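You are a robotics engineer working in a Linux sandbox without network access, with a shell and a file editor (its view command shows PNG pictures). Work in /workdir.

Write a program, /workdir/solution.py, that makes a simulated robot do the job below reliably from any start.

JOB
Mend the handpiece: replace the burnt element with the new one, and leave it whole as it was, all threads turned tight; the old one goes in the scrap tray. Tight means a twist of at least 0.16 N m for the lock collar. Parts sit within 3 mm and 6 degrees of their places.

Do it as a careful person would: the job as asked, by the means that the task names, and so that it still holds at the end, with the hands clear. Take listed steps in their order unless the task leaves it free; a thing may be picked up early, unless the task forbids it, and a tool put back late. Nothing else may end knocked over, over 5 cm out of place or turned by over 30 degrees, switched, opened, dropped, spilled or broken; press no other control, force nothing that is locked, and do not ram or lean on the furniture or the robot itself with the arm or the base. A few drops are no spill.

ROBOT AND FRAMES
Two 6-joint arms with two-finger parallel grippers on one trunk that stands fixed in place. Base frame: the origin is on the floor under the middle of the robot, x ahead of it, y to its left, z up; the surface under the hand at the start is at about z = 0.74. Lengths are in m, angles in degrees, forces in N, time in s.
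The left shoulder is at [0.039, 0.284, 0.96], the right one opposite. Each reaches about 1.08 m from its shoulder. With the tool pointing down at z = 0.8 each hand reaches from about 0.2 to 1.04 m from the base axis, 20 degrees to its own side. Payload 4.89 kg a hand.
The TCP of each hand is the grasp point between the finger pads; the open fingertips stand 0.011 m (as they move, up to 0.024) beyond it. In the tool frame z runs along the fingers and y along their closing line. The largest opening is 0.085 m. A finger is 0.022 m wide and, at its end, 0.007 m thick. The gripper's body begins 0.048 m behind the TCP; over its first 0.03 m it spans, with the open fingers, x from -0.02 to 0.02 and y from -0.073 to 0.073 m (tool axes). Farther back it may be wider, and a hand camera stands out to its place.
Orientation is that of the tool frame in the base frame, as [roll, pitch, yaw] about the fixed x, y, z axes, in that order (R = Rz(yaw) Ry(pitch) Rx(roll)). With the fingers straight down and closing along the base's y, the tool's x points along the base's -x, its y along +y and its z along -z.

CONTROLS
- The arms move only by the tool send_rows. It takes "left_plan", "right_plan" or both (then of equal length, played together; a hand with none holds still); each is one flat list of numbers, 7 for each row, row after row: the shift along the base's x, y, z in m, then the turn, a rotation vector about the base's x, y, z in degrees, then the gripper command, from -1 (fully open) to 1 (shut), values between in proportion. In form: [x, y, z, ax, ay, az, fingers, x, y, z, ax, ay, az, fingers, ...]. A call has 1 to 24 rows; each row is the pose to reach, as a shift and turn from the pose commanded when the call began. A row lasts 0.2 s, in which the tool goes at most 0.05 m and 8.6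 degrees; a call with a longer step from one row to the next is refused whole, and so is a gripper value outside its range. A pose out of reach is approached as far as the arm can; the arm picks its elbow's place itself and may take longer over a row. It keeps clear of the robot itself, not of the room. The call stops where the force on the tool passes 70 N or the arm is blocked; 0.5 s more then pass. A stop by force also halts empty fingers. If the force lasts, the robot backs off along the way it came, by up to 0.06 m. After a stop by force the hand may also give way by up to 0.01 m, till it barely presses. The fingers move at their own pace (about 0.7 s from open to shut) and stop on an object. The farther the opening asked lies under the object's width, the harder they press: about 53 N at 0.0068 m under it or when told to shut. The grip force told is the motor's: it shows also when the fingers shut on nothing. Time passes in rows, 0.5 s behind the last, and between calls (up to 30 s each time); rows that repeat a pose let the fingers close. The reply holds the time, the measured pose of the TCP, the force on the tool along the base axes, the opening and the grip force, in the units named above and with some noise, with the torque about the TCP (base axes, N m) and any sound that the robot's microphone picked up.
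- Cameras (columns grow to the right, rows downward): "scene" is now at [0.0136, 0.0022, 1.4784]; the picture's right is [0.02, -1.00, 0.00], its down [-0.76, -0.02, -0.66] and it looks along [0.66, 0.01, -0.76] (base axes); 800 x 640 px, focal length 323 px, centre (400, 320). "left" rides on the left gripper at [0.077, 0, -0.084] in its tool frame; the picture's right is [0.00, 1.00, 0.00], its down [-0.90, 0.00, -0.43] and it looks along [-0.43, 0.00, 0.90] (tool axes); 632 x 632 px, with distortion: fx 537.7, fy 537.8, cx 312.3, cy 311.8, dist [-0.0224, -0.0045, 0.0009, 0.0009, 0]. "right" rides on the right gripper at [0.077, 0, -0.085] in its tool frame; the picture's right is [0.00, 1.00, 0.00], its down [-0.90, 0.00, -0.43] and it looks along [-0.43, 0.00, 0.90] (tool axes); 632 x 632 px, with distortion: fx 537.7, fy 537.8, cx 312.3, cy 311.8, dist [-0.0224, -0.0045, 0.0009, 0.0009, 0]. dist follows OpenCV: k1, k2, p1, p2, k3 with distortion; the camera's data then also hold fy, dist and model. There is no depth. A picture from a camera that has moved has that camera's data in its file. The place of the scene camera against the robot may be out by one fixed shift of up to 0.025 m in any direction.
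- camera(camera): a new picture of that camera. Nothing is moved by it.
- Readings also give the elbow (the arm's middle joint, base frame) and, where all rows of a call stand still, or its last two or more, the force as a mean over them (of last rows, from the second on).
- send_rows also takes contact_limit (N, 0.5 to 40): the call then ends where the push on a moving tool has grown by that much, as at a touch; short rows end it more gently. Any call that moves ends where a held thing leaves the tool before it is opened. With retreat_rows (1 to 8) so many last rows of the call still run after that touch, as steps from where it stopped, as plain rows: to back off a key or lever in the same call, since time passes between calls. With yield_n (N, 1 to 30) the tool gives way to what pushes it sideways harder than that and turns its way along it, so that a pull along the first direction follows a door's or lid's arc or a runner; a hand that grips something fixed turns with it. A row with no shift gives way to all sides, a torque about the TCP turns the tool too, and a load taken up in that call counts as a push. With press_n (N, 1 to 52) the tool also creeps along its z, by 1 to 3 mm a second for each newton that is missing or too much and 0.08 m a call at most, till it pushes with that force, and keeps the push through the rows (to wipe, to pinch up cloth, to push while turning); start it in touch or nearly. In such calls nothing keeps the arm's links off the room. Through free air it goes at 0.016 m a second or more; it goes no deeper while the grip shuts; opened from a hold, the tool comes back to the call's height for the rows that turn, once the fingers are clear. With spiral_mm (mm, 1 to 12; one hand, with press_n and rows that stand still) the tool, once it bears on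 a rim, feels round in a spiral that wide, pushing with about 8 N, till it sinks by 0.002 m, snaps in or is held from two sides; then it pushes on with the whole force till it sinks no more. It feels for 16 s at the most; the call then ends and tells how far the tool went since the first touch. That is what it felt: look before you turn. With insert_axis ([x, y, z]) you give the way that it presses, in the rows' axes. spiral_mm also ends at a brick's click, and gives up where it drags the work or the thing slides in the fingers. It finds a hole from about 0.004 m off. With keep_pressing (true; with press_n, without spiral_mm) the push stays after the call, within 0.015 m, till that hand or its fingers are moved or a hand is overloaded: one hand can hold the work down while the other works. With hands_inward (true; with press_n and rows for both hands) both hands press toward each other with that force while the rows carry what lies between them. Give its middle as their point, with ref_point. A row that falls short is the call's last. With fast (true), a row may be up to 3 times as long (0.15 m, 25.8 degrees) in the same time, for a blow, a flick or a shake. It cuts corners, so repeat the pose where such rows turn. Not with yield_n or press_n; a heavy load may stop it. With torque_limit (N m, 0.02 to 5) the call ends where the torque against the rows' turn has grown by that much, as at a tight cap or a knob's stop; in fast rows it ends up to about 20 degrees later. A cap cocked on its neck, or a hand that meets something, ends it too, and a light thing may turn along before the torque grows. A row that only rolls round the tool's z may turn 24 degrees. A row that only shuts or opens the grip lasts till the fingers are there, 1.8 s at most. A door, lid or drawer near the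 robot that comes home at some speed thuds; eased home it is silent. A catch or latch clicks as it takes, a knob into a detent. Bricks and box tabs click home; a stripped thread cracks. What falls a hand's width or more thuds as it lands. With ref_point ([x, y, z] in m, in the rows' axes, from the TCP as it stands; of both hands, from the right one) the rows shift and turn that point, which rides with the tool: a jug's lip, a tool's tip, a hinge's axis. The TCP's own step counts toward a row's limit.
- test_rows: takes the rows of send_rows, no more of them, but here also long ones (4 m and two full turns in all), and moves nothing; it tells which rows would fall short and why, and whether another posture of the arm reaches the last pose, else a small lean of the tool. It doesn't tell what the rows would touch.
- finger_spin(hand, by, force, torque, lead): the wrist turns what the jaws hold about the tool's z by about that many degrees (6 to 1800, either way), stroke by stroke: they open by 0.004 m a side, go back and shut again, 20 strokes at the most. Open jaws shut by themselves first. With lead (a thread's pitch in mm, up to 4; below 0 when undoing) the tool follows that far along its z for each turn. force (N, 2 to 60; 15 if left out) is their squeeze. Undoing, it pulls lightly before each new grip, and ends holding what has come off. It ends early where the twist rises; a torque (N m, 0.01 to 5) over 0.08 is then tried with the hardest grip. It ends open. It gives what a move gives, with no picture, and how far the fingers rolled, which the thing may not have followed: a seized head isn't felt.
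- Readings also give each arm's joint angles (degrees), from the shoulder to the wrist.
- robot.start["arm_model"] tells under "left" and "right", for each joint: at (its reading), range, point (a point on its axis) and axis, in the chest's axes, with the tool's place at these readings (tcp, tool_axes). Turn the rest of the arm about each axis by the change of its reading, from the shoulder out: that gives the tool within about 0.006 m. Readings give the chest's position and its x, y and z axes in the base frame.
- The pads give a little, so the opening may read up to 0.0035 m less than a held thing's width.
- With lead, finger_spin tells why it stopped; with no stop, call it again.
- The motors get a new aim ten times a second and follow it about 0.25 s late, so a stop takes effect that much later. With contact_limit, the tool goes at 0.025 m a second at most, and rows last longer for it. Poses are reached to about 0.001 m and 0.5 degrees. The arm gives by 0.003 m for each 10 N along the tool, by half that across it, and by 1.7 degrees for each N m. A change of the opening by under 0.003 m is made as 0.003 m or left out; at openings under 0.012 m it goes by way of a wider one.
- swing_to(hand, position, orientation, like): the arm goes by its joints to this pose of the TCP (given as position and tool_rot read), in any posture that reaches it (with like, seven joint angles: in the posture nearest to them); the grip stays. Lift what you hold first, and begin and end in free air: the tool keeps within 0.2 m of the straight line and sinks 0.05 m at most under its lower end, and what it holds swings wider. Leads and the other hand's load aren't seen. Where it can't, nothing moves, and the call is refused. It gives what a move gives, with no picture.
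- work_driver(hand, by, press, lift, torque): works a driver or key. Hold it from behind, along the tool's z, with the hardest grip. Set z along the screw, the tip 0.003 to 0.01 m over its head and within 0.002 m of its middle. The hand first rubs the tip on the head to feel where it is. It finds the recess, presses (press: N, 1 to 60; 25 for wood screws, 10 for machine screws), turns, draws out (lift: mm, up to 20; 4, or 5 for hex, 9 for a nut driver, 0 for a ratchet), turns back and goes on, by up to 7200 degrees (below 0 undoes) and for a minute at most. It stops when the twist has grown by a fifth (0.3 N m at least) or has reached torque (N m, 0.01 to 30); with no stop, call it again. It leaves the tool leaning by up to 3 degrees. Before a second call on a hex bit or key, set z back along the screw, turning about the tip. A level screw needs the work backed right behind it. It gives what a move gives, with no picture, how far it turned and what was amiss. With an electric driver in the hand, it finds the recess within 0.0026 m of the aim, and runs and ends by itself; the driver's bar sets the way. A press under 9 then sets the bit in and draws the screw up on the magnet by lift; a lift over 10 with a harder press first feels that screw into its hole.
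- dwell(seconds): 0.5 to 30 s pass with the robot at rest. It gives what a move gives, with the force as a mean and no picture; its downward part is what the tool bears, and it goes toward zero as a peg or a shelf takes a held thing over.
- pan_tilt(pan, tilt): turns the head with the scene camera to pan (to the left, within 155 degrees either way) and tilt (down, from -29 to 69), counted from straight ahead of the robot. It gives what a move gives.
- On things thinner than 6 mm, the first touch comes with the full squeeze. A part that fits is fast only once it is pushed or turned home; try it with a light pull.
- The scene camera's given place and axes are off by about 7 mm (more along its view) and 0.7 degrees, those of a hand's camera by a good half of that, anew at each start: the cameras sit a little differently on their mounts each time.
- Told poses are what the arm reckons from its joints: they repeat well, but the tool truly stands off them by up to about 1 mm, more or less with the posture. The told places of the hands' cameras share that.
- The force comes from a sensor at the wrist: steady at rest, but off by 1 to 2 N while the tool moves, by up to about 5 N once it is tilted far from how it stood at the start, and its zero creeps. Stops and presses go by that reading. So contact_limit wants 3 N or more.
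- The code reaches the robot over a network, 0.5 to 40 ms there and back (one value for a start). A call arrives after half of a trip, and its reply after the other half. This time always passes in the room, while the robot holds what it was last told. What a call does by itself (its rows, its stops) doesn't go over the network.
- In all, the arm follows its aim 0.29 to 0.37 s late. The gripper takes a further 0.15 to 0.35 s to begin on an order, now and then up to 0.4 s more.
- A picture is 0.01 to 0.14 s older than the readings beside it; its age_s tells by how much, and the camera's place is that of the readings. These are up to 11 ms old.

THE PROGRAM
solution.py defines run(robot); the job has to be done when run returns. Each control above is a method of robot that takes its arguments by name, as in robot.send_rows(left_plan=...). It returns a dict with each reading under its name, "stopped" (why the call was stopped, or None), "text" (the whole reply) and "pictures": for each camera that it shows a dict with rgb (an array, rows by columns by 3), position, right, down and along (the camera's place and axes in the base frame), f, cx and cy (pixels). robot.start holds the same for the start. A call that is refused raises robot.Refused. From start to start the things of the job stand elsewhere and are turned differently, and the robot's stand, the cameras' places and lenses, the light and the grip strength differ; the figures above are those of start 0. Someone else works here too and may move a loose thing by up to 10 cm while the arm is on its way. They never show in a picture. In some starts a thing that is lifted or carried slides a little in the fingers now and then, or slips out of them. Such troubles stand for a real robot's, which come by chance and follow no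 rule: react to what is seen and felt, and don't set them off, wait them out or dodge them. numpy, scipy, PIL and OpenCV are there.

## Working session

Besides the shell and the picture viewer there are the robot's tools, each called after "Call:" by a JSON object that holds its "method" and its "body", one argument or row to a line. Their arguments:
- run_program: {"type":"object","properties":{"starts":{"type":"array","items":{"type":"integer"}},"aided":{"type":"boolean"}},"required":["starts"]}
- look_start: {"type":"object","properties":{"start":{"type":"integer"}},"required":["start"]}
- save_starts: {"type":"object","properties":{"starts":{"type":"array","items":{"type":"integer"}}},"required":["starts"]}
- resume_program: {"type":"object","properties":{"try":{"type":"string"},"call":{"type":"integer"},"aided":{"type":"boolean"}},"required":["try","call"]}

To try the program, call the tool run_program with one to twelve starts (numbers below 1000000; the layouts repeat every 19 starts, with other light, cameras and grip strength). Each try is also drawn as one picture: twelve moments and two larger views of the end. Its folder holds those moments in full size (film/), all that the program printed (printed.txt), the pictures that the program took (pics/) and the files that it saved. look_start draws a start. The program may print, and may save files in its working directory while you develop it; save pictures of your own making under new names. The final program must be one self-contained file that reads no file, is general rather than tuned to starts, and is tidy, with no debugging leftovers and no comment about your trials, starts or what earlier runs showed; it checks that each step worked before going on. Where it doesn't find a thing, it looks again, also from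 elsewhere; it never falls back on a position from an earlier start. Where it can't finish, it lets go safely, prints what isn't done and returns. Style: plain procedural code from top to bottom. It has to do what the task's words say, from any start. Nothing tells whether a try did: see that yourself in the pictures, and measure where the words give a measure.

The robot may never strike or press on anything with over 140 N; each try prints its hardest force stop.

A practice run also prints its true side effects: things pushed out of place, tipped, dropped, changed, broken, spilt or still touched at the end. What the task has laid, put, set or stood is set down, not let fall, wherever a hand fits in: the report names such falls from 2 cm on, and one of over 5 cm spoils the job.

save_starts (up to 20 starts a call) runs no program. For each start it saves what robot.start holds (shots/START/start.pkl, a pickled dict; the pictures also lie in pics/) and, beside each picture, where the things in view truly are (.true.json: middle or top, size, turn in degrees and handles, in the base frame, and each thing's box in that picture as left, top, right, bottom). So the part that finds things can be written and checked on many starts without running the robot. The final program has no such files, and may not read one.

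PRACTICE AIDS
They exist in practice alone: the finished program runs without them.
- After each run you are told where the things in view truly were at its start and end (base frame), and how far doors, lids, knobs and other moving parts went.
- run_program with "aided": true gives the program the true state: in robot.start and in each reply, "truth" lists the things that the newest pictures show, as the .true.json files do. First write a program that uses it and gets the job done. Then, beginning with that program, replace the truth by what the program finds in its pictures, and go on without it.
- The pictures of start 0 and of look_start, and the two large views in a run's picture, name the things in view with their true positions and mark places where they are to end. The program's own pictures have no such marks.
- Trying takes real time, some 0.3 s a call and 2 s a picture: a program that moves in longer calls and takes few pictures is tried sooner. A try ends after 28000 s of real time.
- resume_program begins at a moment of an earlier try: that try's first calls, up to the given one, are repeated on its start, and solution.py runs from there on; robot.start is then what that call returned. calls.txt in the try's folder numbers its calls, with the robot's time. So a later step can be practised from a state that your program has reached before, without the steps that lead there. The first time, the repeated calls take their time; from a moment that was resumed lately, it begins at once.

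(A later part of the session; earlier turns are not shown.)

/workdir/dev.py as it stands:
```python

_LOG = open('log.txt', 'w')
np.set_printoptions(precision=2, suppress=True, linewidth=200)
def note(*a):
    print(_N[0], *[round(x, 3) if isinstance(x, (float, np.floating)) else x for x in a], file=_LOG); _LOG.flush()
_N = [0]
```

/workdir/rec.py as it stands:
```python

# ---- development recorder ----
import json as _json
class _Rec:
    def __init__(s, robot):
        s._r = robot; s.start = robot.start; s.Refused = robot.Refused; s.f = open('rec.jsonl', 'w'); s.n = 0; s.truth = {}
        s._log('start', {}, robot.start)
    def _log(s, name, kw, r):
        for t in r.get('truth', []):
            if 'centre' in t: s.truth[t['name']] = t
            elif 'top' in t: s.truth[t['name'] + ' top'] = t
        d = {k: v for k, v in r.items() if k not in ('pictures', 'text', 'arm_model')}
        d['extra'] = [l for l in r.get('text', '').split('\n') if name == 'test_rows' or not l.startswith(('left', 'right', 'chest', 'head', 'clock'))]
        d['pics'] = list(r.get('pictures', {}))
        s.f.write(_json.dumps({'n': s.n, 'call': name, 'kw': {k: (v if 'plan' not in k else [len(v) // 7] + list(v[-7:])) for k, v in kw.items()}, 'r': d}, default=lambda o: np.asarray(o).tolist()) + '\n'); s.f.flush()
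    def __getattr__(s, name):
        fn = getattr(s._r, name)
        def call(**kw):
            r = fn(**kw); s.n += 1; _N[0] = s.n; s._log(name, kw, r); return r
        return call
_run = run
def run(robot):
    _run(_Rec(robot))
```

Call:
{"method": "run_program", "body": {
  "starts": [39,40,41,42,43,44,45,46],
  "aided": true
}}

```text
start 39: the program crashed; ended at 227 s after 159 calls; force stops 0; side effects: none; picture: runs/035_start39/film.png
truly, at the start (base frame, m): steel barrel middle [0.552, -0.119, 0.902], turned -91.0 degrees; new element middle [0.515, -0.264, 0.779], turned -110.0 degrees; lock collar middle [0.552, -0.119, 0.865], turned -91.0 degrees; air nozzle middle [0.552, -0.119, 0.948], turned -91.0 degrees; scrap tray top [0.538, 0.086, 0.744], turned -118.0 degrees; spares tray middle [0.528, -0.322, 0.75], turned -110.0 degrees; grey barrel plug middle [0.496, -0.586, 0.745], turned 89.0 degrees; clamped handle middle [0.552, -0.119, 0.802], turned -91.0 degrees; handpiece leaflet middle [0.845, -0.344, 0.873], turned -102.0 degrees; red banana plug middle [0.492, -0.606, 0.745], turned 89.0 degrees
truly, at the end (base frame, m): steel barrel middle [0.552, -0.119, 0.902], turned -91.0 degrees; new element middle [0.515, -0.264, 0.779], turned -110.0 degrees; lock collar middle [0.552, -0.119, 0.865], turned -91.0 degrees; air nozzle middle [0.284, -0.14, 0.76], turned -66.0 degrees; scrap tray top [0.538, 0.086, 0.744], turned -118.0 degrees; clamped handle middle [0.552, -0.119, 0.802], turned -91.0 degrees; scrap tray middle [0.538, 0.086, 0.754], turned -118.0 degrees; spares tray middle [0.528, -0.322, 0.75], turned -110.0 degrees; handpiece leaflet middle [0.845, -0.344, 0.873], turned -102.0 degrees
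Trouble: the nozzle is not in the fingers.
Traceback (most recent call last):
  File "solution.py", line 1552, in run
    _run(_Rec(robot))
    ~~~~^^^^^^^^^^^^^
  File "solution.py", line 1484, in run
    while steps and carry_out(job, steps[0][1]):
                    ~~~~~~~~~^^^^^^^^^^^^^^^^^^
  File "solution.py", line 1446, in carry_out
    step(job)
    ~~~~^^^^^
  File "solution.py", line 1375, in take_apart
    strip(job, 1)
    ~~~~~^^^^^^^^
  File "solution.py", line 1310, in strip
    take_off(job)
    ~~~~~~~~^^^^^
  File "solution.py", line 1293, in take_off
    unscrew_collar(job, lift)
    ~~~~~~~~~~~~~~^^^^^^^^^^^
  File "solution.py", line 1248, in unscrew_collar
    grip_collar(job, feel_palm(job), -120, lift + stroke * STROKE_RISE)
    ~~~~~~~~~~~^^^^^^^^^^^^^^^^^^^^^^^^^^^^^^^^^^^^^^^^^^^^^^^^^^^^^^^^
  File "solution.py", line 1242, in grip_collar
    grip(job, "collar", seat_of(job, "collar") + lift * UP, squeeze=FIRM)
    ~~~~^^^^^^^^^^^^^^^^^^^^^^^^^^^^^^^^^^^^^^^^^^^^^^^^^^^^^^^^^^^^^^^^^
TypeError: grip() got an unexpected keyword argument 'squeeze'

start 40: the program crashed; ended at 183 s after 125 calls; force stops 0; side effects: none; picture: runs/035_start40/film.png
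truly, at the start (base frame, m): steel barrel middle [0.569, -0.097, 0.902], turned -87.0 degrees; new element middle [0.565, -0.231, 0.779], turned -105.0 degrees; lock collar middle [0.569, -0.097, 0.865], turned -87.0 degrees; air nozzle middle [0.569, -0.097, 0.948], turned -87.0 degrees; scrap tray top [0.534, 0.094, 0.744], turned -67.0 degrees; spares tray middle [0.583, -0.287, 0.75], turned -105.0 degrees
truly, at the end (base frame, m): steel barrel middle [0.569, -0.097, 0.902], turned -87.0 degrees; new element middle [0.565, -0.231, 0.779], turned -105.0 degrees; lock collar middle [0.569, -0.097, 0.865], turned -87.0 degrees; air nozzle middle [0.399, -0.096, 0.76], turned -86.0 degrees; scrap tray top [0.534, 0.094, 0.744], turned -67.0 degrees; clamped handle middle [0.569, -0.097, 0.802], turned -87.0 degrees; scrap tray middle [0.534, 0.094, 0.754], turned -67.0 degrees; spares tray middle [0.583, -0.287, 0.75], turned -105.0 degrees; handpiece leaflet middle [0.869, -0.247, 0.873], turned -85.0 degrees
Traceback (most recent call last):
  File "solution.py", line 1552, in run
    _run(_Rec(robot))
    ~~~~^^^^^^^^^^^^^
  File "solution.py", line 1484, in run
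    while steps and carry_out(job, steps[0][1]):
                    ~~~~~~~~~^^^^^^^^^^^^^^^^^^
  File "solution.py", line 1446, in carry_out
    step(job)
    ~~~~^^^^^
  File "solution.py", line 1375, in take_apart
    strip(job, 1)
    ~~~~~^^^^^^^^
  File "solution.py", line 1310, in strip
    take_off(job)
    ~~~~~~~~^^^^^
  File "solution.py", line 1293, in take_off
    unscrew_collar(job, lift)
    ~~~~~~~~~~~~~~^^^^^^^^^^^
  File "solution.py", line 1248, in unscrew_collar
    grip_collar(job, feel_palm(job), -120, lift + stroke * STROKE_RISE)
    ~~~~~~~~~~~^^^^^^^^^^^^^^^^^^^^^^^^^^^^^^^^^^^^^^^^^^^^^^^^^^^^^^^^
  File "solution.py", line 1242, in grip_collar
    grip(job, "collar", seat_of(job, "collar") + lift * UP, squeeze=FIRM)
    ~~~~^^^^^^^^^^^^^^^^^^^^^^^^^^^^^^^^^^^^^^^^^^^^^^^^^^^^^^^^^^^^^^^^^
TypeError: grip() got an unexpected keyword argument 'squeeze'

start 41: the program crashed; ended at 183 s after 126 calls; force stops 0; side effects: none; picture: runs/035_start41/film.png
truly, at the start (base frame, m): steel barrel middle [0.582, -0.091, 0.902], turned -84.0 degrees; new element middle [0.567, -0.248, 0.779], turned -114.0 degrees; lock collar middle [0.582, -0.091, 0.865], turned -84.0 degrees; air nozzle middle [0.582, -0.091, 0.948], turned -84.0 degrees; scrap tray top [0.57, 0.11, 0.744], turned -86.0 degrees
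truly, at the end (base frame, m): steel barrel middle [0.582, -0.091, 0.902], turned -84.0 degrees; new element middle [0.567, -0.248, 0.779], turned -114.0 degrees; lock collar middle [0.582, -0.091, 0.865], turned -84.0 degrees; air nozzle middle [0.412, -0.091, 0.76], turned -84.0 degrees; scrap tray top [0.57, 0.11, 0.744], turned -86.0 degrees; clamped handle middle [0.582, -0.091, 0.802], turned -84.0 degrees; scrap tray middle [0.57, 0.11, 0.754], turned -86.0 degrees; spares tray middle [0.576, -0.307, 0.75], turned -114.0 degrees; handpiece leaflet middle [0.902, -0.248, 0.873], turned -80.0 degrees
Traceback (most recent call last):
  File "solution.py", line 1552, in run
    _run(_Rec(robot))
    ~~~~^^^^^^^^^^^^^
  File "solution.py", line 1484, in run
    while steps and carry_out(job, steps[0][1]):
                    ~~~~~~~~~^^^^^^^^^^^^^^^^^^
  File "solution.py", line 1446, in carry_out
    step(job)
    ~~~~^^^^^
  File "solution.py", line 1375, in take_apart
    strip(job, 1)
    ~~~~~^^^^^^^^
  File "solution.py", line 1310, in strip
    take_off(job)
    ~~~~~~~~^^^^^
  File "solution.py", line 1293, in take_off
    unscrew_collar(job, lift)
    ~~~~~~~~~~~~~~^^^^^^^^^^^
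  File "solution.py", line 1248, in unscrew_collar
    grip_collar(job, feel_palm(job), -120, lift + stroke * STROKE_RISE)
    ~~~~~~~~~~~^^^^^^^^^^^^^^^^^^^^^^^^^^^^^^^^^^^^^^^^^^^^^^^^^^^^^^^^
  File "solution.py", line 1242, in grip_collar
    grip(job, "collar", seat_of(job, "collar") + lift * UP, squeeze=FIRM)
    ~~~~^^^^^^^^^^^^^^^^^^^^^^^^^^^^^^^^^^^^^^^^^^^^^^^^^^^^^^^^^^^^^^^^^
TypeError: grip() got an unexpected keyword argument 'squeeze'

start 42: the program crashed; ended at 181 s after 124 calls; force stops 0; side effects: none; picture: runs/035_start42/film.png
truly, at the start (base frame, m): steel barrel middle [0.566, -0.124, 0.902], turned -89.0 degrees; new element middle [0.563, -0.286, 0.779], turned -105.0 degrees; lock collar middle [0.566, -0.124, 0.865], turned -89.0 degrees; air nozzle middle [0.566, -0.124, 0.948], turned -89.0 degrees; scrap tray top [0.546, 0.088, 0.744], turned -104.0 degrees; scrap tray middle [0.546, 0.088, 0.754], turned -104.0 degrees; spares tray middle [0.581, -0.342, 0.75], turned -105.0 degrees; screen cloth middle [0.563, 0.376, 0.761], its own corners [[0.666, 0.386, 0.746], [0.627, 0.404, 0.741], [0.476, 0.442, 0.741], [0.579, 0.273, 0.747]], 24% lying open
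truly, at the end (base frame, m): steel barrel middle [0.566, -0.124, 0.902], turned -89.0 degrees; new element middle [0.563, -0.286, 0.779], turned -105.0 degrees; lock collar middle [0.566, -0.124, 0.865], turned -89.0 degrees; air nozzle middle [0.396, -0.124, 0.76], turned -89.0 degrees; scrap tray top [0.546, 0.088, 0.744], turned -104.0 degrees; clamped handle middle [0.566, -0.124, 0.802], turned -89.0 degrees; scrap tray middle [0.546, 0.088, 0.754], turned -104.0 degrees; spares tray middle [0.581, -0.342, 0.75], turned -105.0 degrees; handpiece leaflet middle [0.891, -0.295, 0.873], turned -94.0 degrees
Traceback (most recent call last):
  File "solution.py", line 1552, in run
    _run(_Rec(robot))
    ~~~~^^^^^^^^^^^^^
  File "solution.py", line 1484, in run
    while steps and carry_out(job, steps[0][1]):
                    ~~~~~~~~~^^^^^^^^^^^^^^^^^^
  File "solution.py", line 1446, in carry_out
    step(job)
    ~~~~^^^^^
  File "solution.py", line 1375, in take_apart
    strip(job, 1)
    ~~~~~^^^^^^^^
  File "solution.py", line 1310, in strip
    take_off(job)
    ~~~~~~~~^^^^^
  File "solution.py", line 1293, in take_off
    unscrew_collar(job, lift)
    ~~~~~~~~~~~~~~^^^^^^^^^^^
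  File "solution.py", line 1248, in unscrew_collar
    grip_collar(job, feel_palm(job), -120, lift + stroke * STROKE_RISE)
    ~~~~~~~~~~~^^^^^^^^^^^^^^^^^^^^^^^^^^^^^^^^^^^^^^^^^^^^^^^^^^^^^^^^
  File "solution.py", line 1242, in grip_collar
    grip(job, "collar", seat_of(job, "collar") + lift * UP, squeeze=FIRM)
    ~~~~^^^^^^^^^^^^^^^^^^^^^^^^^^^^^^^^^^^^^^^^^^^^^^^^^^^^^^^^^^^^^^^^^
TypeError: grip() got an unexpected keyword argument 'squeeze'

start 43: the program crashed; ended at 225 s after 158 calls; force stops 0; side effects: none; picture: runs/035_start43/film.png
truly, at the start (base frame, m): steel barrel middle [0.563, -0.035, 0.902], turned -86.0 degrees; new element middle [0.529, -0.198, 0.779], turned -68.0 degrees; lock collar middle [0.563, -0.035, 0.865], turned -86.0 degrees; air nozzle middle [0.563, -0.035, 0.948], turned -86.0 degrees; scrap tray top [0.564, 0.185, 0.744], turned -88.0 degrees; scrap tray middle [0.564, 0.185, 0.754], turned -88.0 degrees; spares tray middle [0.578, -0.233, 0.75], turned -68.0 degrees; handpiece leaflet middle [0.864, -0.213, 0.873], turned -73.0 degrees; clamped handle middle [0.563, -0.035, 0.802], turned -86.0 degrees
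truly, at the end (base frame, m): steel barrel middle [0.563, -0.035, 0.902], turned -86.0 degrees; new element middle [0.529, -0.198, 0.779], turned -68.0 degrees; lock collar middle [0.563, -0.035, 0.865], turned -86.0 degrees; air nozzle middle [0.302, -0.084, 0.75], turned -57.0 degrees; scrap tray top [0.564, 0.185, 0.744], turned -88.0 degrees; clamped handle middle [0.563, -0.035, 0.802], turned -86.0 degrees; spares tray middle [0.578, -0.233, 0.75], turned -68.0 degrees; scrap tray middle [0.564, 0.185, 0.754], turned -88.0 degrees; handpiece leaflet middle [0.864, -0.213, 0.873], turned -73.0 degrees
Trouble: the nozzle is not in the fingers.
Traceback (most recent call last):
  File "solution.py", line 1552, in run
    _run(_Rec(robot))
    ~~~~^^^^^^^^^^^^^
  File "solution.py", line 1484, in run
    while steps and carry_out(job, steps[0][1]):
                    ~~~~~~~~~^^^^^^^^^^^^^^^^^^
  File "solution.py", line 1446, in carry_out
    step(job)
    ~~~~^^^^^
  File "solution.py", line 1375, in take_apart
    strip(job, 1)
    ~~~~~^^^^^^^^
  File "solution.py", line 1310, in strip
    take_off(job)
    ~~~~~~~~^^^^^
  File "solution.py", line 1293, in take_off
    unscrew_collar(job, lift)
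    ~~~~~~~~~~~~~~^^^^^^^^^^^
  File "solution.py", line 1248, in unscrew_collar
    grip_collar(job, feel_palm(job), -120, lift + stroke * STROKE_RISE)
    ~~~~~~~~~~~^^^^^^^^^^^^^^^^^^^^^^^^^^^^^^^^^^^^^^^^^^^^^^^^^^^^^^^^
  File "solution.py", line 1242, in grip_collar
    grip(job, "collar", seat_of(job, "collar") + lift * UP, squeeze=FIRM)
    ~~~~^^^^^^^^^^^^^^^^^^^^^^^^^^^^^^^^^^^^^^^^^^^^^^^^^^^^^^^^^^^^^^^^^
TypeError: grip() got an unexpected keyword argument 'squeeze'

start 44: the program crashed; ended at 187 s after 126 calls; force stops 0; side effects: none; picture: runs/035_start44/film.png
truly, at the start (base frame, m): steel barrel middle [0.571, -0.108, 0.902], turned -95.0 degrees; new element middle [0.566, -0.277, 0.779], turned -125.0 degrees; lock collar middle [0.571, -0.108, 0.865], turned -95.0 degrees; air nozzle middle [0.571, -0.108, 0.948], turned -95.0 degrees; scrap tray top [0.562, 0.092, 0.744], turned -107.0 degrees; clamped handle middle [0.571, -0.108, 0.802], turned -95.0 degrees; spares tray middle [0.563, -0.337, 0.75], turned -125.0 degrees; scrap tray middle [0.562, 0.092, 0.754], turned -107.0 degrees
truly, at the end (base frame, m): steel barrel middle [0.571, -0.108, 0.902], turned -95.0 degrees; new element middle [0.566, -0.277, 0.779], turned -125.0 degrees; lock collar middle [0.571, -0.108, 0.865], turned -95.0 degrees; air nozzle middle [0.402, -0.108, 0.76], turned -95.0 degrees; scrap tray top [0.562, 0.092, 0.744], turned -107.0 degrees; clamped handle middle [0.571, -0.108, 0.802], turned -95.0 degrees; scrap tray middle [0.562, 0.092, 0.754], turned -107.0 degrees; spares tray middle [0.563, -0.337, 0.75], turned -125.0 degrees; handpiece leaflet middle [0.877, -0.332, 0.873], turned -94.0 degrees
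Traceback (most recent call last):
  File "solution.py", line 1552, in run
    _run(_Rec(robot))
    ~~~~^^^^^^^^^^^^^
  File "solution.py", line 1484, in run
    while steps and carry_out(job, steps[0][1]):
                    ~~~~~~~~~^^^^^^^^^^^^^^^^^^
  File "solution.py", line 1446, in carry_out
    step(job)
    ~~~~^^^^^
  File "solution.py", line 1375, in take_apart
    strip(job, 1)
    ~~~~~^^^^^^^^
  File "solution.py", line 1310, in strip
    take_off(job)
    ~~~~~~~~^^^^^
  File "solution.py", line 1293, in take_off
    unscrew_collar(job, lift)
    ~~~~~~~~~~~~~~^^^^^^^^^^^
  File "solution.py", line 1248, in unscrew_collar
    grip_collar(job, feel_palm(job), -120, lift + stroke * STROKE_RISE)
    ~~~~~~~~~~~^^^^^^^^^^^^^^^^^^^^^^^^^^^^^^^^^^^^^^^^^^^^^^^^^^^^^^^^
  File "solution.py", line 1242, in grip_collar
    grip(job, "collar", seat_of(job, "collar") + lift * UP, squeeze=FIRM)
    ~~~~^^^^^^^^^^^^^^^^^^^^^^^^^^^^^^^^^^^^^^^^^^^^^^^^^^^^^^^^^^^^^^^^^
TypeError: grip() got an unexpected keyword argument 'squeeze'

start 45: the program crashed; ended at 181 s after 123 calls; force stops 0; side effects: none; picture: runs/035_start45/film.png
truly, at the start (base frame, m): steel barrel middle [0.571, -0.133, 0.902], turned -87.0 degrees; new element middle [0.561, -0.291, 0.779], turned -74.0 degrees; lock collar middle [0.571, -0.133, 0.865], turned -87.0 degrees; air nozzle middle [0.571, -0.133, 0.948], turned -87.0 degrees; scrap tray top [0.558, 0.05, 0.744], turned -91.0 degrees; scrap tray middle [0.558, 0.05, 0.754], turned -91.0 degrees; spares tray middle [0.606, -0.331, 0.75], turned -74.0 degrees; handpiece leaflet middle [0.891, -0.319, 0.873], turned -91.0 degrees; clamped handle middle [0.571, -0.133, 0.802], turned -87.0 degrees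; screen cloth middle [0.555, 0.367, 0.761], its own corners [[0.657, 0.38, 0.746], [0.618, 0.397, 0.741], [0.467, 0.431, 0.741], [0.574, 0.264, 0.747]], 24% lying open
truly, at the end (base frame, m): steel barrel middle [0.571, -0.133, 0.902], turned -87.0 degrees; new element middle [0.561, -0.291, 0.779], turned -74.0 degrees; lock collar middle [0.571, -0.133, 0.865], turned -87.0 degrees; air nozzle middle [0.401, -0.133, 0.76], turned -87.0 degrees; scrap tray top [0.558, 0.05, 0.744], turned -91.0 degrees; clamped handle middle [0.571, -0.133, 0.802], turned -87.0 degrees; scrap tray middle [0.558, 0.05, 0.754], turned -91.0 degrees; spares tray middle [0.606, -0.331, 0.75], turned -74.0 degrees; handpiece leaflet middle [0.891, -0.319, 0.873], turned -91.0 degrees
Traceback (most recent call last):
  File "solution.py", line 1552, in run
    _run(_Rec(robot))
    ~~~~^^^^^^^^^^^^^
  File "solution.py", line 1484, in run
    while steps and carry_out(job, steps[0][1]):
                    ~~~~~~~~~^^^^^^^^^^^^^^^^^^
  File "solution.py", line 1446, in carry_out
    step(job)
    ~~~~^^^^^
  File "solution.py", line 1375, in take_apart
    strip(job, 1)
    ~~~~~^^^^^^^^
  File "solution.py", line 1310, in strip
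    take_off(job)
    ~~~~~~~~^^^^^
  File "solution.py", line 1293, in take_off
    unscrew_collar(job, lift)
    ~~~~~~~~~~~~~~^^^^^^^^^^^
  File "solution.py", line 1248, in unscrew_collar
    grip_collar(job, feel_palm(job), -120, lift + stroke * STROKE_RISE)
    ~~~~~~~~~~~^^^^^^^^^^^^^^^^^^^^^^^^^^^^^^^^^^^^^^^^^^^^^^^^^^^^^^^^
  File "solution.py", line 1242, in grip_collar
    grip(job, "collar", seat_of(job, "collar") + lift * UP, squeeze=FIRM)
    ~~~~^^^^^^^^^^^^^^^^^^^^^^^^^^^^^^^^^^^^^^^^^^^^^^^^^^^^^^^^^^^^^^^^^
TypeError: grip() got an unexpected keyword argument 'squeeze'

start 46: the program crashed; ended at 181 s after 127 calls; force stops 0; side effects: none; picture: runs/035_start46/film.png
truly, at the start (base frame, m): steel barrel middle [0.601, 0.062, 0.902], turned -83.0 degrees; new element middle [0.586, -0.112, 0.779], turned -107.0 degrees; lock collar middle [0.601, 0.062, 0.865], turned -83.0 degrees; air nozzle middle [0.601, 0.062, 0.948], turned -83.0 degrees; scrap tray top [0.577, 0.237, 0.744], turned -99.0 degrees; scrap tray middle [0.577, 0.237, 0.754], turned -99.0 degrees
truly, at the end (base frame, m): steel barrel middle [0.601, 0.062, 0.902], turned -83.0 degrees; new element middle [0.586, -0.112, 0.779], turned -107.0 degrees; lock collar middle [0.601, 0.062, 0.865], turned -83.0 degrees; air nozzle middle [0.431, 0.062, 0.76], turned -83.0 degrees; scrap tray top [0.577, 0.237, 0.744], turned -99.0 degrees; clamped handle middle [0.601, 0.062, 0.802], turned -83.0 degrees; scrap tray middle [0.577, 0.237, 0.754], turned -99.0 degrees; spares tray middle [0.603, -0.169, 0.75], turned -107.0 degrees; handpiece leaflet middle [0.909, -0.069, 0.873], turned -85.0 degrees
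Traceback (most recent call last):
  File "solution.py", line 1552, in run
    _run(_Rec(robot))
    ~~~~^^^^^^^^^^^^^
  File "solution.py", line 1484, in run
    while steps and carry_out(job, steps[0][1]):
                    ~~~~~~~~~^^^^^^^^^^^^^^^^^^
  File "solution.py", line 1446, in carry_out
    step(job)
    ~~~~^^^^^
  File "solution.py", line 1375, in take_apart
    strip(job, 1)
    ~~~~~^^^^^^^^
  File "solution.py", line 1310, in strip
    take_off(job)
    ~~~~~~~~^^^^^
  File "solution.py", line 1293, in take_off
    unscrew_collar(job, lift)
    ~~~~~~~~~~~~~~^^^^^^^^^^^
  File "solution.py", line 1248, in unscrew_collar
    grip_collar(job, feel_palm(job), -120, lift + stroke * STROKE_RISE)
    ~~~~~~~~~~~^^^^^^^^^^^^^^^^^^^^^^^^^^^^^^^^^^^^^^^^^^^^^^^^^^^^^^^^
  File "solution.py", line 1242, in grip_collar
    grip(job, "collar", seat_of(job, "collar") + lift * UP, squeeze=FIRM)
    ~~~~^^^^^^^^^^^^^^^^^^^^^^^^^^^^^^^^^^^^^^^^^^^^^^^^^^^^^^^^^^^^^^^^^
TypeError: grip() got an unexpected keyword argument 'squeeze'
```

```bash
cd /workdir && cat x3.py && cat mk.sh && wc -l src/*.py
```

```text
PATIENCE = 9
_send = send; _grip = grip; _D = {'d': 0, 'plan': None}
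_DROPS = 2; _FAR = 0.3
def grip(*a):
    _D['d'] = 0
    return _grip(*a)
def send(job, path, **limits):
    if _D['plan'] is None:
        rng = np.random.default_rng(int(abs(sum(job.robot.start['right_position']) * 1e4) + job.robot.start['pictures']['scene']['rgb'][:40, :40].sum()))
        keys = [(n, 0) for n in ['burnt element'] + ORDER[1:]] + [(n, 1) for n in ORDER]
        _D['plan'] = {keys[i]: rng.uniform(0.03, 0.33) if keys[i][1] else rng.uniform(0.15, 0.42) for i in rng.choice(len(keys), _DROPS, replace=False)}
        if rng.random() < 0.5: _D['plan'][('new element', 1)] = rng.uniform(0.06, 0.25)
        note('PLAN', _D['plan'])
    key = (job.held, int('burnt element' not in job.fitted and job.held != 'burnt element'))
    if job.held and not limits and job.held not in job.fitted and key in _D['plan']:
        last = job.aim
        for i, (p, _) in enumerate(path):
            _D['d'] += np.linalg.norm(p - last); last = p
            if _D['d'] > _D['plan'][key]:
                del _D['plan'][key]
                _send(job, path[:i + 1]); p, t = path[i]; t2 = turn_about([*np.random.randn(2), 0], 8) @ t
                _send(job, [(p, t2)] * 2)
                rows = np.reshape(rows_for(job, [(p, t2)] * 4 + [(p, t)]), (-1, 7)); rows[:, 6] = 1 - 2 * (job.width + 0.004) / WIDEST
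                take_in(job, job.robot.send_rows(right_plan=rows.ravel().tolist())); job.aim, job.tool = p, t
                note('DROP', key, (p - job.base) * 1e3)
                return _send(job, [(job.aim, job.tool)] * 4)
    return _send(job, path, **limits)
_take_stock = take_stock
_TN = {'nozzle': 'air nozzle', 'collar': 'lock collar', 'barrel': 'steel barrel', 'ring': 'guide ring', 'sleeve': 'mica sleeve'}
def take_stock(job):
    out = _take_stock(job)
    if job.lost:
        t = job.robot.truth.get(_TN.get(job.lost, job.lost), {})
        note('STOCK', job.lost, 'missing', out, 'true', (np.array(t.get('centre', job.base)) - job.base) * 1e3, t.get('tilt'), 'believed', *(((middle_of(job, job.lost) - job.base) * 1e3, round(angle_between(UP, job.loose[job.lost][1]))) if job.lost in job.loose else ()))
    return out
#!/bin/bash
cd /workdir
if [ "$1" = final ]; then cat src/*.py | grep -v '^ *note(' > solution.py; else cat src/*.py dev.py $2 rec.py > solution.py; fi
python -m py_compile solution.py; python -m pyflakes solution.py 2>/dev/null; wc -l solution.py
   70 src/a_head.py
  361 src/b_vision.py
   92 src/bb_room.py
  166 src/c_motion.py
  273 src/d_find.py
  218 src/e_handle.py
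  307 src/f_task.py
 1487 total
```

```bash
cd /workdir && cat src/a_head.py src/bb_room.py src/c_motion.py
```

```text
"""Mends the hot air handpiece: takes it apart, swaps the burnt element for the new one and rebuilds it.

The right hand does all the work. Its camera finds the parts by fitting their outlines to the pictures' edges;
heights and seats are checked by touch.
"""

from types import SimpleNamespace

import cv2
import numpy as np
from scipy.optimize import least_squares
from scipy.spatial import ConvexHull
from scipy.spatial.distance import cdist
from scipy.spatial.transform import Rotation

MM = 0.001
UP = np.array([0.0, 0.0, 1.0])
LEVEL = np.eye(3)
TABLE_HEIGHT = 0.74
TRAY_FLOOR = 0.004
TRAY_RIM = 0.028
ARM_BASE = np.array([0.06, -0.42, 0.96])
ARM_MARGIN = 0.085  # how far the gripper is kept from the middle line of its own forearm
WIDEST = 0.085  # the largest opening of the fingers
PALM = 0.048  # from the TCP back to the gripper's body
CAMERA_CORNER = np.array([0.1, 0, -0.072])  # the outermost corner of the hand's camera, in the tool frame
STEEPEST = 62  # the largest tilt of the hand, in degrees
YAWS = range(-135, 210, 15)  # the turns of the hand that are tried, in degrees
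STROKE = 300  # how far the collar is turned in one grip, in degrees
STROKE_RISE = 0.0025 * STROKE / 360
LIGHT, FIRM = 0.004, 0.011  # how far under a part's width the jaws are closed to carry it, and to pull or turn it
TIGHT = 0.25  # the twist put on the collar, in N m
CELL = 0.0025  # the grain of the map of the bench
PATIENCE = 12  # how many troubles are put right before giving up

# Round parts in mm above their foot. Cones: (low, high, lower radius, upper radius). Rims: (height, radius).
ELEMENT = {"cones": [(0, 14, 8, 8), (14, 70, 6.6, 6.6)], "rims": [(0, 8), (14, 8), (70, 6.6)]}
SHAPES = {
    "handle": {"cones": [(62, 88, 17.2, 17.2), (88, 99, 17, 19.2), (99, 114, 19.2, 19.2), (114, 124, 15.4, 15.4)],
               "rims": [(62, 17.2), (88, 17.2), (114, 19.2), (124, 15.4), (124, 8.4)]},
    "burnt element": ELEMENT,
    "new element": ELEMENT,
    "sleeve": {"cones": [(0, 50, 9.55, 9.55)], "rims": [(0, 9.55), (0, 8.35), (50, 9.55), (50, 8.35)]},
    "ring": {"cones": [(0, 12, 9.55, 9.55)], "rims": [(0, 9.55), (0, 7.15), (12, 9.55), (12, 7.15)]},
    "barrel": {"cones": [(0, 2, 14.5, 14.5), (2, 76, 11.4, 11.4)],
               "rims": [(0, 14.5), (0, 10.2), (2, 14.5), (2, 11.4), (76, 11.4), (76, 10.2)]},
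    "collar": {"cones": [(0, 19, 20.7, 20.7)], "rims": [(0, 20.7), (0, 16), (19, 20.7), (19, 13.7)]},
    "nozzle": {"cones": [(0, 14, 13.1, 13.1), (14, 24, 13.1, 4.15), (24, 40, 4.15, 4.15)],
               "rims": [(0, 13.1), (0, 11.8), (14, 13.1), (24, 4.15), (40, 4.15), (40, 3.3)]},
}

# In m. seat: the foot's height over the table when fitted; hold: the TCP's height over the foot when gripped;
# proud: how far over its seat it may stop when put on; lies: its axis' angle from upright on its side, in degrees.
HEATER = dict(seat=0.114, length=0.070, width=0.0132, hold=0.047, proud=0.004, lies=91)
PARTS = {
    "burnt element": HEATER,
    "new element": HEATER,
    "sleeve": dict(seat=0.124, length=0.050, width=0.0192, hold=0.033, proud=0.002, lies=90),
    "ring": dict(seat=0.174, length=0.012, width=0.0192, hold=0.0255, proud=0.005, lies=90),
    "barrel": dict(seat=0.124, length=0.076, width=0.0228, hold=0.048, proud=0.006, lies=92),
    "collar": dict(seat=0.116, length=0.019, width=0.0412, hold=0.031, proud=0.012, lies=90),
    "nozzle": dict(seat=0.188, length=0.040, width=0.0268, hold=0.025, proud=0.010, lies=109),
}
ORDER = ["new element", "sleeve", "ring", "barrel", "collar", "nozzle"]
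EITHER_WAY_UP = ("sleeve", "ring")
PUSH_FITS = ("burnt element", "new element", "nozzle")


class Trouble(Exception):
    """A step did not work."""


# ---------------------------------------------------------------- room for the hand

def morph(image, operation, size):
    """Grows, shrinks, opens or closes a map with a disc of this size (m)."""
    cells = int(size / CELL) | 1
    disc = cv2.getStructuringElement(cv2.MORPH_ELLIPSE, (cells, cells))
    return cv2.morphologyEx(image.astype(np.float32), operation, disc)


def cells_of(job, points):
    """The indices of the map's cells under these points."""
    cells = np.rint((points - job.grid[0, 0])[:, :2] / CELL).astype(int)
    return tuple(np.clip(cells, 0, np.array(job.grid.shape[:2]) - 1).T)


def stack_top(job):
    return job.base[2] + max(height for height, _ in stacked(job.fitted)["rims"]) * MM


def obstacles(job, handled):
    """A map of the heights of all things on the bench but the handled part."""
    heights = job.relief.astype(np.float32)
    heights[job.inside_tray > 0] = TRAY_RIM
    heights[job.inside_tray > 0.008] = TRAY_FLOOR
    top = max(height for height, _ in stacked([name for name in job.fitted if name != handled])["rims"]) * MM
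    discs = [(job.base, 0.04, 0.052), (job.base, 0.022, top)]
    for name, (foot, axis) in job.loose.items():
        if name != handled:
            discs += [(foot + along * axis, radius_of(name) + 0.002, extent_of(name, foot, axis)[1] - job.base[2])
                      for along in np.linspace(0, PARTS[name]["length"], 6)]
    for centre, radius, height in discs:
        heights = np.maximum(heights, height * (level_distance(job.grid, centre) < radius))
    return heights, morph(heights, cv2.MORPH_DILATE, 0.03)


def block(*spans):
    """Points that fill a box."""
    lines = [np.linspace(low, high, int((high - low) / 0.012) + 2) for low, high in spans]
    return np.stack(np.meshgrid(*lines), -1).reshape(-1, 3)


def gripper_points(gap):
    """Points that fill the fingers, the gripper and its camera, in the tool frame."""
    tip, inner = tip_length(gap), gap / 2
    half = np.vstack([block((-0.011, 0.011), (inner, inner + 0.008), (tip - 0.02, tip)),
                      block((-0.012, 0.012), (inner, inner + 0.02), (tip - 0.04, tip - 0.02)),
                      block((-0.02, 0.02), (0, min(inner + 0.045, 0.075)), (-0.08, tip - 0.04)),
                      block((0.04, CAMERA_CORNER[0]), (0, 0.03), (-0.125, CAMERA_CORNER[2]))])
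    return np.vstack([half, half * [1, -1, 1]])


def arm_posture(position, tool):
    """For this pose of the hand: the elbow, the knuckle of the wrist, and the direction of their two hinges."""
    wrist = position - 0.242 * tool[:, 2]
    bearing = np.arctan2(*(wrist - ARM_BASE)[1::-1]) - np.arcsin(min(1, 0.133 / level_distance(wrist, ARM_BASE)))
    across = np.array([-np.sin(bearing), np.cos(bearing), 0])
    knuckle = wrist + 0.1 * unit(np.cross(across, tool[:, 2]))
    span = knuckle - 0.133 * across - ARM_BASE
    rise = np.arccos(np.clip((0.425 ** 2 - 0.392 ** 2 + span @ span) / (2 * 0.425 * np.linalg.norm(span)), -1, 1))
    return ARM_BASE + 0.425 * turn_about(across, -np.degrees(rise)) @ unit(span), knuckle, across


def hand_points(position, tool, gap):
    """Points that fill the hand and the underside of the wrist."""
    _, knuckle, across = arm_posture(position, tool)
    hand = np.vstack([gripper_points(gap), block((-0.04, 0.04), (-0.045, 0.045), (-0.29, -0.08))])
    underside = block((-0.06, 0.06), (-0.18, 0.06), (-0.06, -0.06)) @ [np.cross(across, UP), across, UP]
    return np.vstack([position + hand @ tool.T, knuckle + underside])


def arm_clearance(position, tool):
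    """How near the open gripper or its camera comes to the middle line of its own wrist and forearm."""
    elbow, knuckle, across = arm_posture(position, tool)
    line = np.vstack([np.linspace(knuckle, knuckle - 0.17 * across, 15),
                      np.linspace(knuckle - 0.133 * across, elbow, 30)])
    return cdist(position + gripper_points(WIDEST) @ tool.T, line).min()


def load_points(job, position, tool):
    """Points along the middle line of the held part."""
    length = PARTS[job.held]["length"]
    return position + np.linspace(job.foot_in_hand, job.foot_in_hand + length * job.axis_in_hand, 15) @ tool.T


def clear_height(job, heights, position, tool):
    """The height of the TCP over this place at which the hand and its load just pass over a map of heights."""
    points = hand_points(position, tool, WIDEST)
    if job.held:
        points = np.vstack([points, load_points(job, position, tool) - radius_of(job.held) * UP])
    return position[2] + (job.base[2] + heights[cells_of(job, points)] - points[:, 2]).max()


# ---------------------------------------------------------------- moving the hand

def take_in(job, reply):
    """Keeps a reply's readings, and counts by their sounds the push fits that are not home."""
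    heard = reply.get("heard") or ""
    job.open_fits += heard.count("pop") - heard.count("snap")
    if "right_position" in reply:
        job.reading = reply
    return reply


def hand_pose(job):
    return (np.array(job.reading["right_position"]),
            Rotation.from_euler("xyz", job.reading["right_tool_rot"], degrees=True).as_matrix())


def hand_height(job):
    return job.reading["right_position"][2]


def upward_force(job):
    return job.reading["right_force"][2]


def check_grip(job):
    """Makes sure that the fingers still press on something as wide as the part that they should hold."""
    if job.reading["right_finger_force"] < 4 or abs(job.reading["right_opening"] - job.width) > 0.003:
        job.lost, job.held = job.held, None
        raise Trouble(f"the {job.lost} is not in the fingers")


def rows_for(job, path):
    """The rows that take the right hand through these poses."""
    rows, last = [], np.zeros(3)
    for position, tool in path:
        turn = np.degrees(turn_between(job.tool, tool))
        last = turn - 360 * unit(turn) if np.linalg.norm(turn - last) > 181 else turn
        rows += [*(position - job.aim), *last, 1 - 2 * job.gap / WIDEST]
    return [float(value) for value in rows]


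def send(job, path, **limits):
    """Runs the right hand through these poses, keeping track of the commanded one. Tells whether a limit ended it."""
    stopped = take_in(job, job.robot.send_rows(right_plan=rows_for(job, path), **limits))["stopped"]
    job.aim, job.tool = hand_pose(job) if stopped else path[-1]
    if job.held:
        check_grip(job)
    if stopped and not limits:
        raise Trouble(f"the arm was {stopped}")
    return bool(stopped)


def poses_between(start, end, count):
    """Poses on the straight way; the turn about the vertical never passes the wrist's limit."""
    swing = yaw_of(end[1]) - yaw_of(start[1])
    lean = turn_between(start[1], turn_about(UP, -swing) @ end[1])
    return [(start[0] + share * (end[0] - start[0]),
             turn_about(UP, share * swing) @ Rotation.from_rotvec(share * lean).as_matrix() @ start[1])
            for share in np.arange(1, count + 1) / count]


def move(job, position, tool=None, step=0.03, tolerance=0.0018):
    """Moves straight through free air and checks that the hand got there."""
    tool = job.tool if tool is None else tool
    for _ in range(3):
        sliver = poses_between((job.aim, job.tool), (position, tool), 20)[0][1]
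        degrees = 20 * np.degrees(np.linalg.norm(turn_between(job.tool, sliver)))
        count = int(max(np.linalg.norm(position - job.aim) / step, degrees / 8)) + 1
        path = poses_between((job.aim, job.tool), (position, tool), count)
        for first in range(0, count, 20):
            stretch = path[first:first + 20]
            send(job, stretch + stretch[-1:])
        reached, turned = hand_pose(job)
        error = turn_between(tool, turned)
        if np.linalg.norm(reached - position) < tolerance and np.linalg.norm(error) < 8 * tolerance:
            job.aim = position + 0.3 * (reached - position)
            job.tool = Rotation.from_rotvec(0.3 * error).as_matrix() @ tool
            return
        job.aim, job.tool = reached, turned
    raise Trouble("the hand can't get to its place")


def nudge(job, rise):
    """Shifts the aim up or down, whether or not the hand is free to follow."""
    send(job, [(job.aim + rise * UP, job.tool)] * 3)


def roll(job, degrees, rise=0.0, step=20, **limits):
    """Turns the hand about its own axis, anticlockwise as seen from above."""
    count = int(abs(degrees) / step) + 1
    return send(job, [(job.aim + share * rise * UP, job.tool @ turn_about(UP, -share * degrees))
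                      for share in np.minimum(np.arange(1, count + 2) / count, 1)], **limits)


def lower(job, height, limit=3.5, step=0.0015):
    """Goes straight down to this height, or until something is touched. Tells whether something was."""
    while job.aim[2] > height + 1e-6:
        depth = min(job.aim[2] - height, 22 * step)
        path = poses_between((job.aim, job.tool), (job.aim - depth * UP, job.tool), int(depth / step) + 1)
        if send(job, path + path[-1:], contact_limit=limit):
            return True
    return False


def set_gap(job, gap):
    job.gap = gap
    send(job, [(job.aim, job.tool)] * 6)


def route(job, position, tool):
    """The corners of a way up, across and down, on which a steeply tilted hand is righted before it is turned.

    The way passes over the handpiece, but a part is carried no higher than the things on its way ask for.
    """
    steep = [pose for pose in ((job.aim, job.tool), (position, tool)) if pose[1][2, 2] > -0.9]
    across = [(job.aim, job.tool), *((place, tool_frame(yaw_of(frame))) for place, frame in steep), (position, tool)]
    hang = 0.08 if steep else max(tip_length(0), job.foot_in_hand[2] if job.held else 0)
    height = stack_top(job) + 0.035 + hang
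    if job.held:
        _, heights = obstacles(job, job.held)
        way = [pose for start, end in zip(across, across[1:]) for pose in [start] + poses_between(start, end, 16)]
        height = min(height, 0.03 + max(clear_height(job, heights, *pose) for pose in way))
    up = [(at_height(job.aim, height), job.tool)] * bool(job.aim[2] < height - 0.003)
    down = [(position, tool)] * bool(position[2] < height)
    return up + [(at_height(place, max(height, place[2])), frame) for place, frame in across[1:]] + down


def travel(job, position, tool):
    step = 0.02 if job.held else 0.03
    for corner in route(job, position, tool)[:-1]:
        move(job, *corner, step, 0.015)
    move(job, position, tool, step)


def within_reach(job, position, tool):
    corners, path = route(job, position, tool), [(job.aim, job.tool)]
    if min(arm_clearance(*corner) for corner in corners[-2:]) < ARM_MARGIN:
        return False
    for corner in corners:
        path += poses_between(path[-1], corner, min(6, 24 // len(corners)))
    return "every row is in reach" in take_in(job, job.robot.test_rows(right_plan=rows_for(job, path[1:])))["text"]


def snapshot(job):
    picture = take_in(job, job.robot.camera(camera="right"))["pictures"]["right"]
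    return make_view(picture, *hand_pose(job), job.reading["right_opening"])


def look_from(job, position, tool):
    """Takes a picture with the open hand in this pose, or as near to it as the arm reaches."""
    job.gap = WIDEST
    for _ in range(10):
        if within_reach(job, position, tool):
            travel(job, position, tool)
            return snapshot(job)
        position = position + 0.025 * unit((ARM_BASE - position) * [1, 1, 0])
    raise Trouble("the hand can't get to where it should look")


def clear_left_arm(job):
    shift = np.array([0.38, 0.55, 1.2]) - job.reading["left_position"]
    count = int(np.linalg.norm(shift) / 0.04) + 1
    rows = [float(value) for k in range(1, count + 1) for value in (*(shift * k / count), 0, 0, 0, -1)]
    take_in(job, job.robot.send_rows(left_plan=rows))
```

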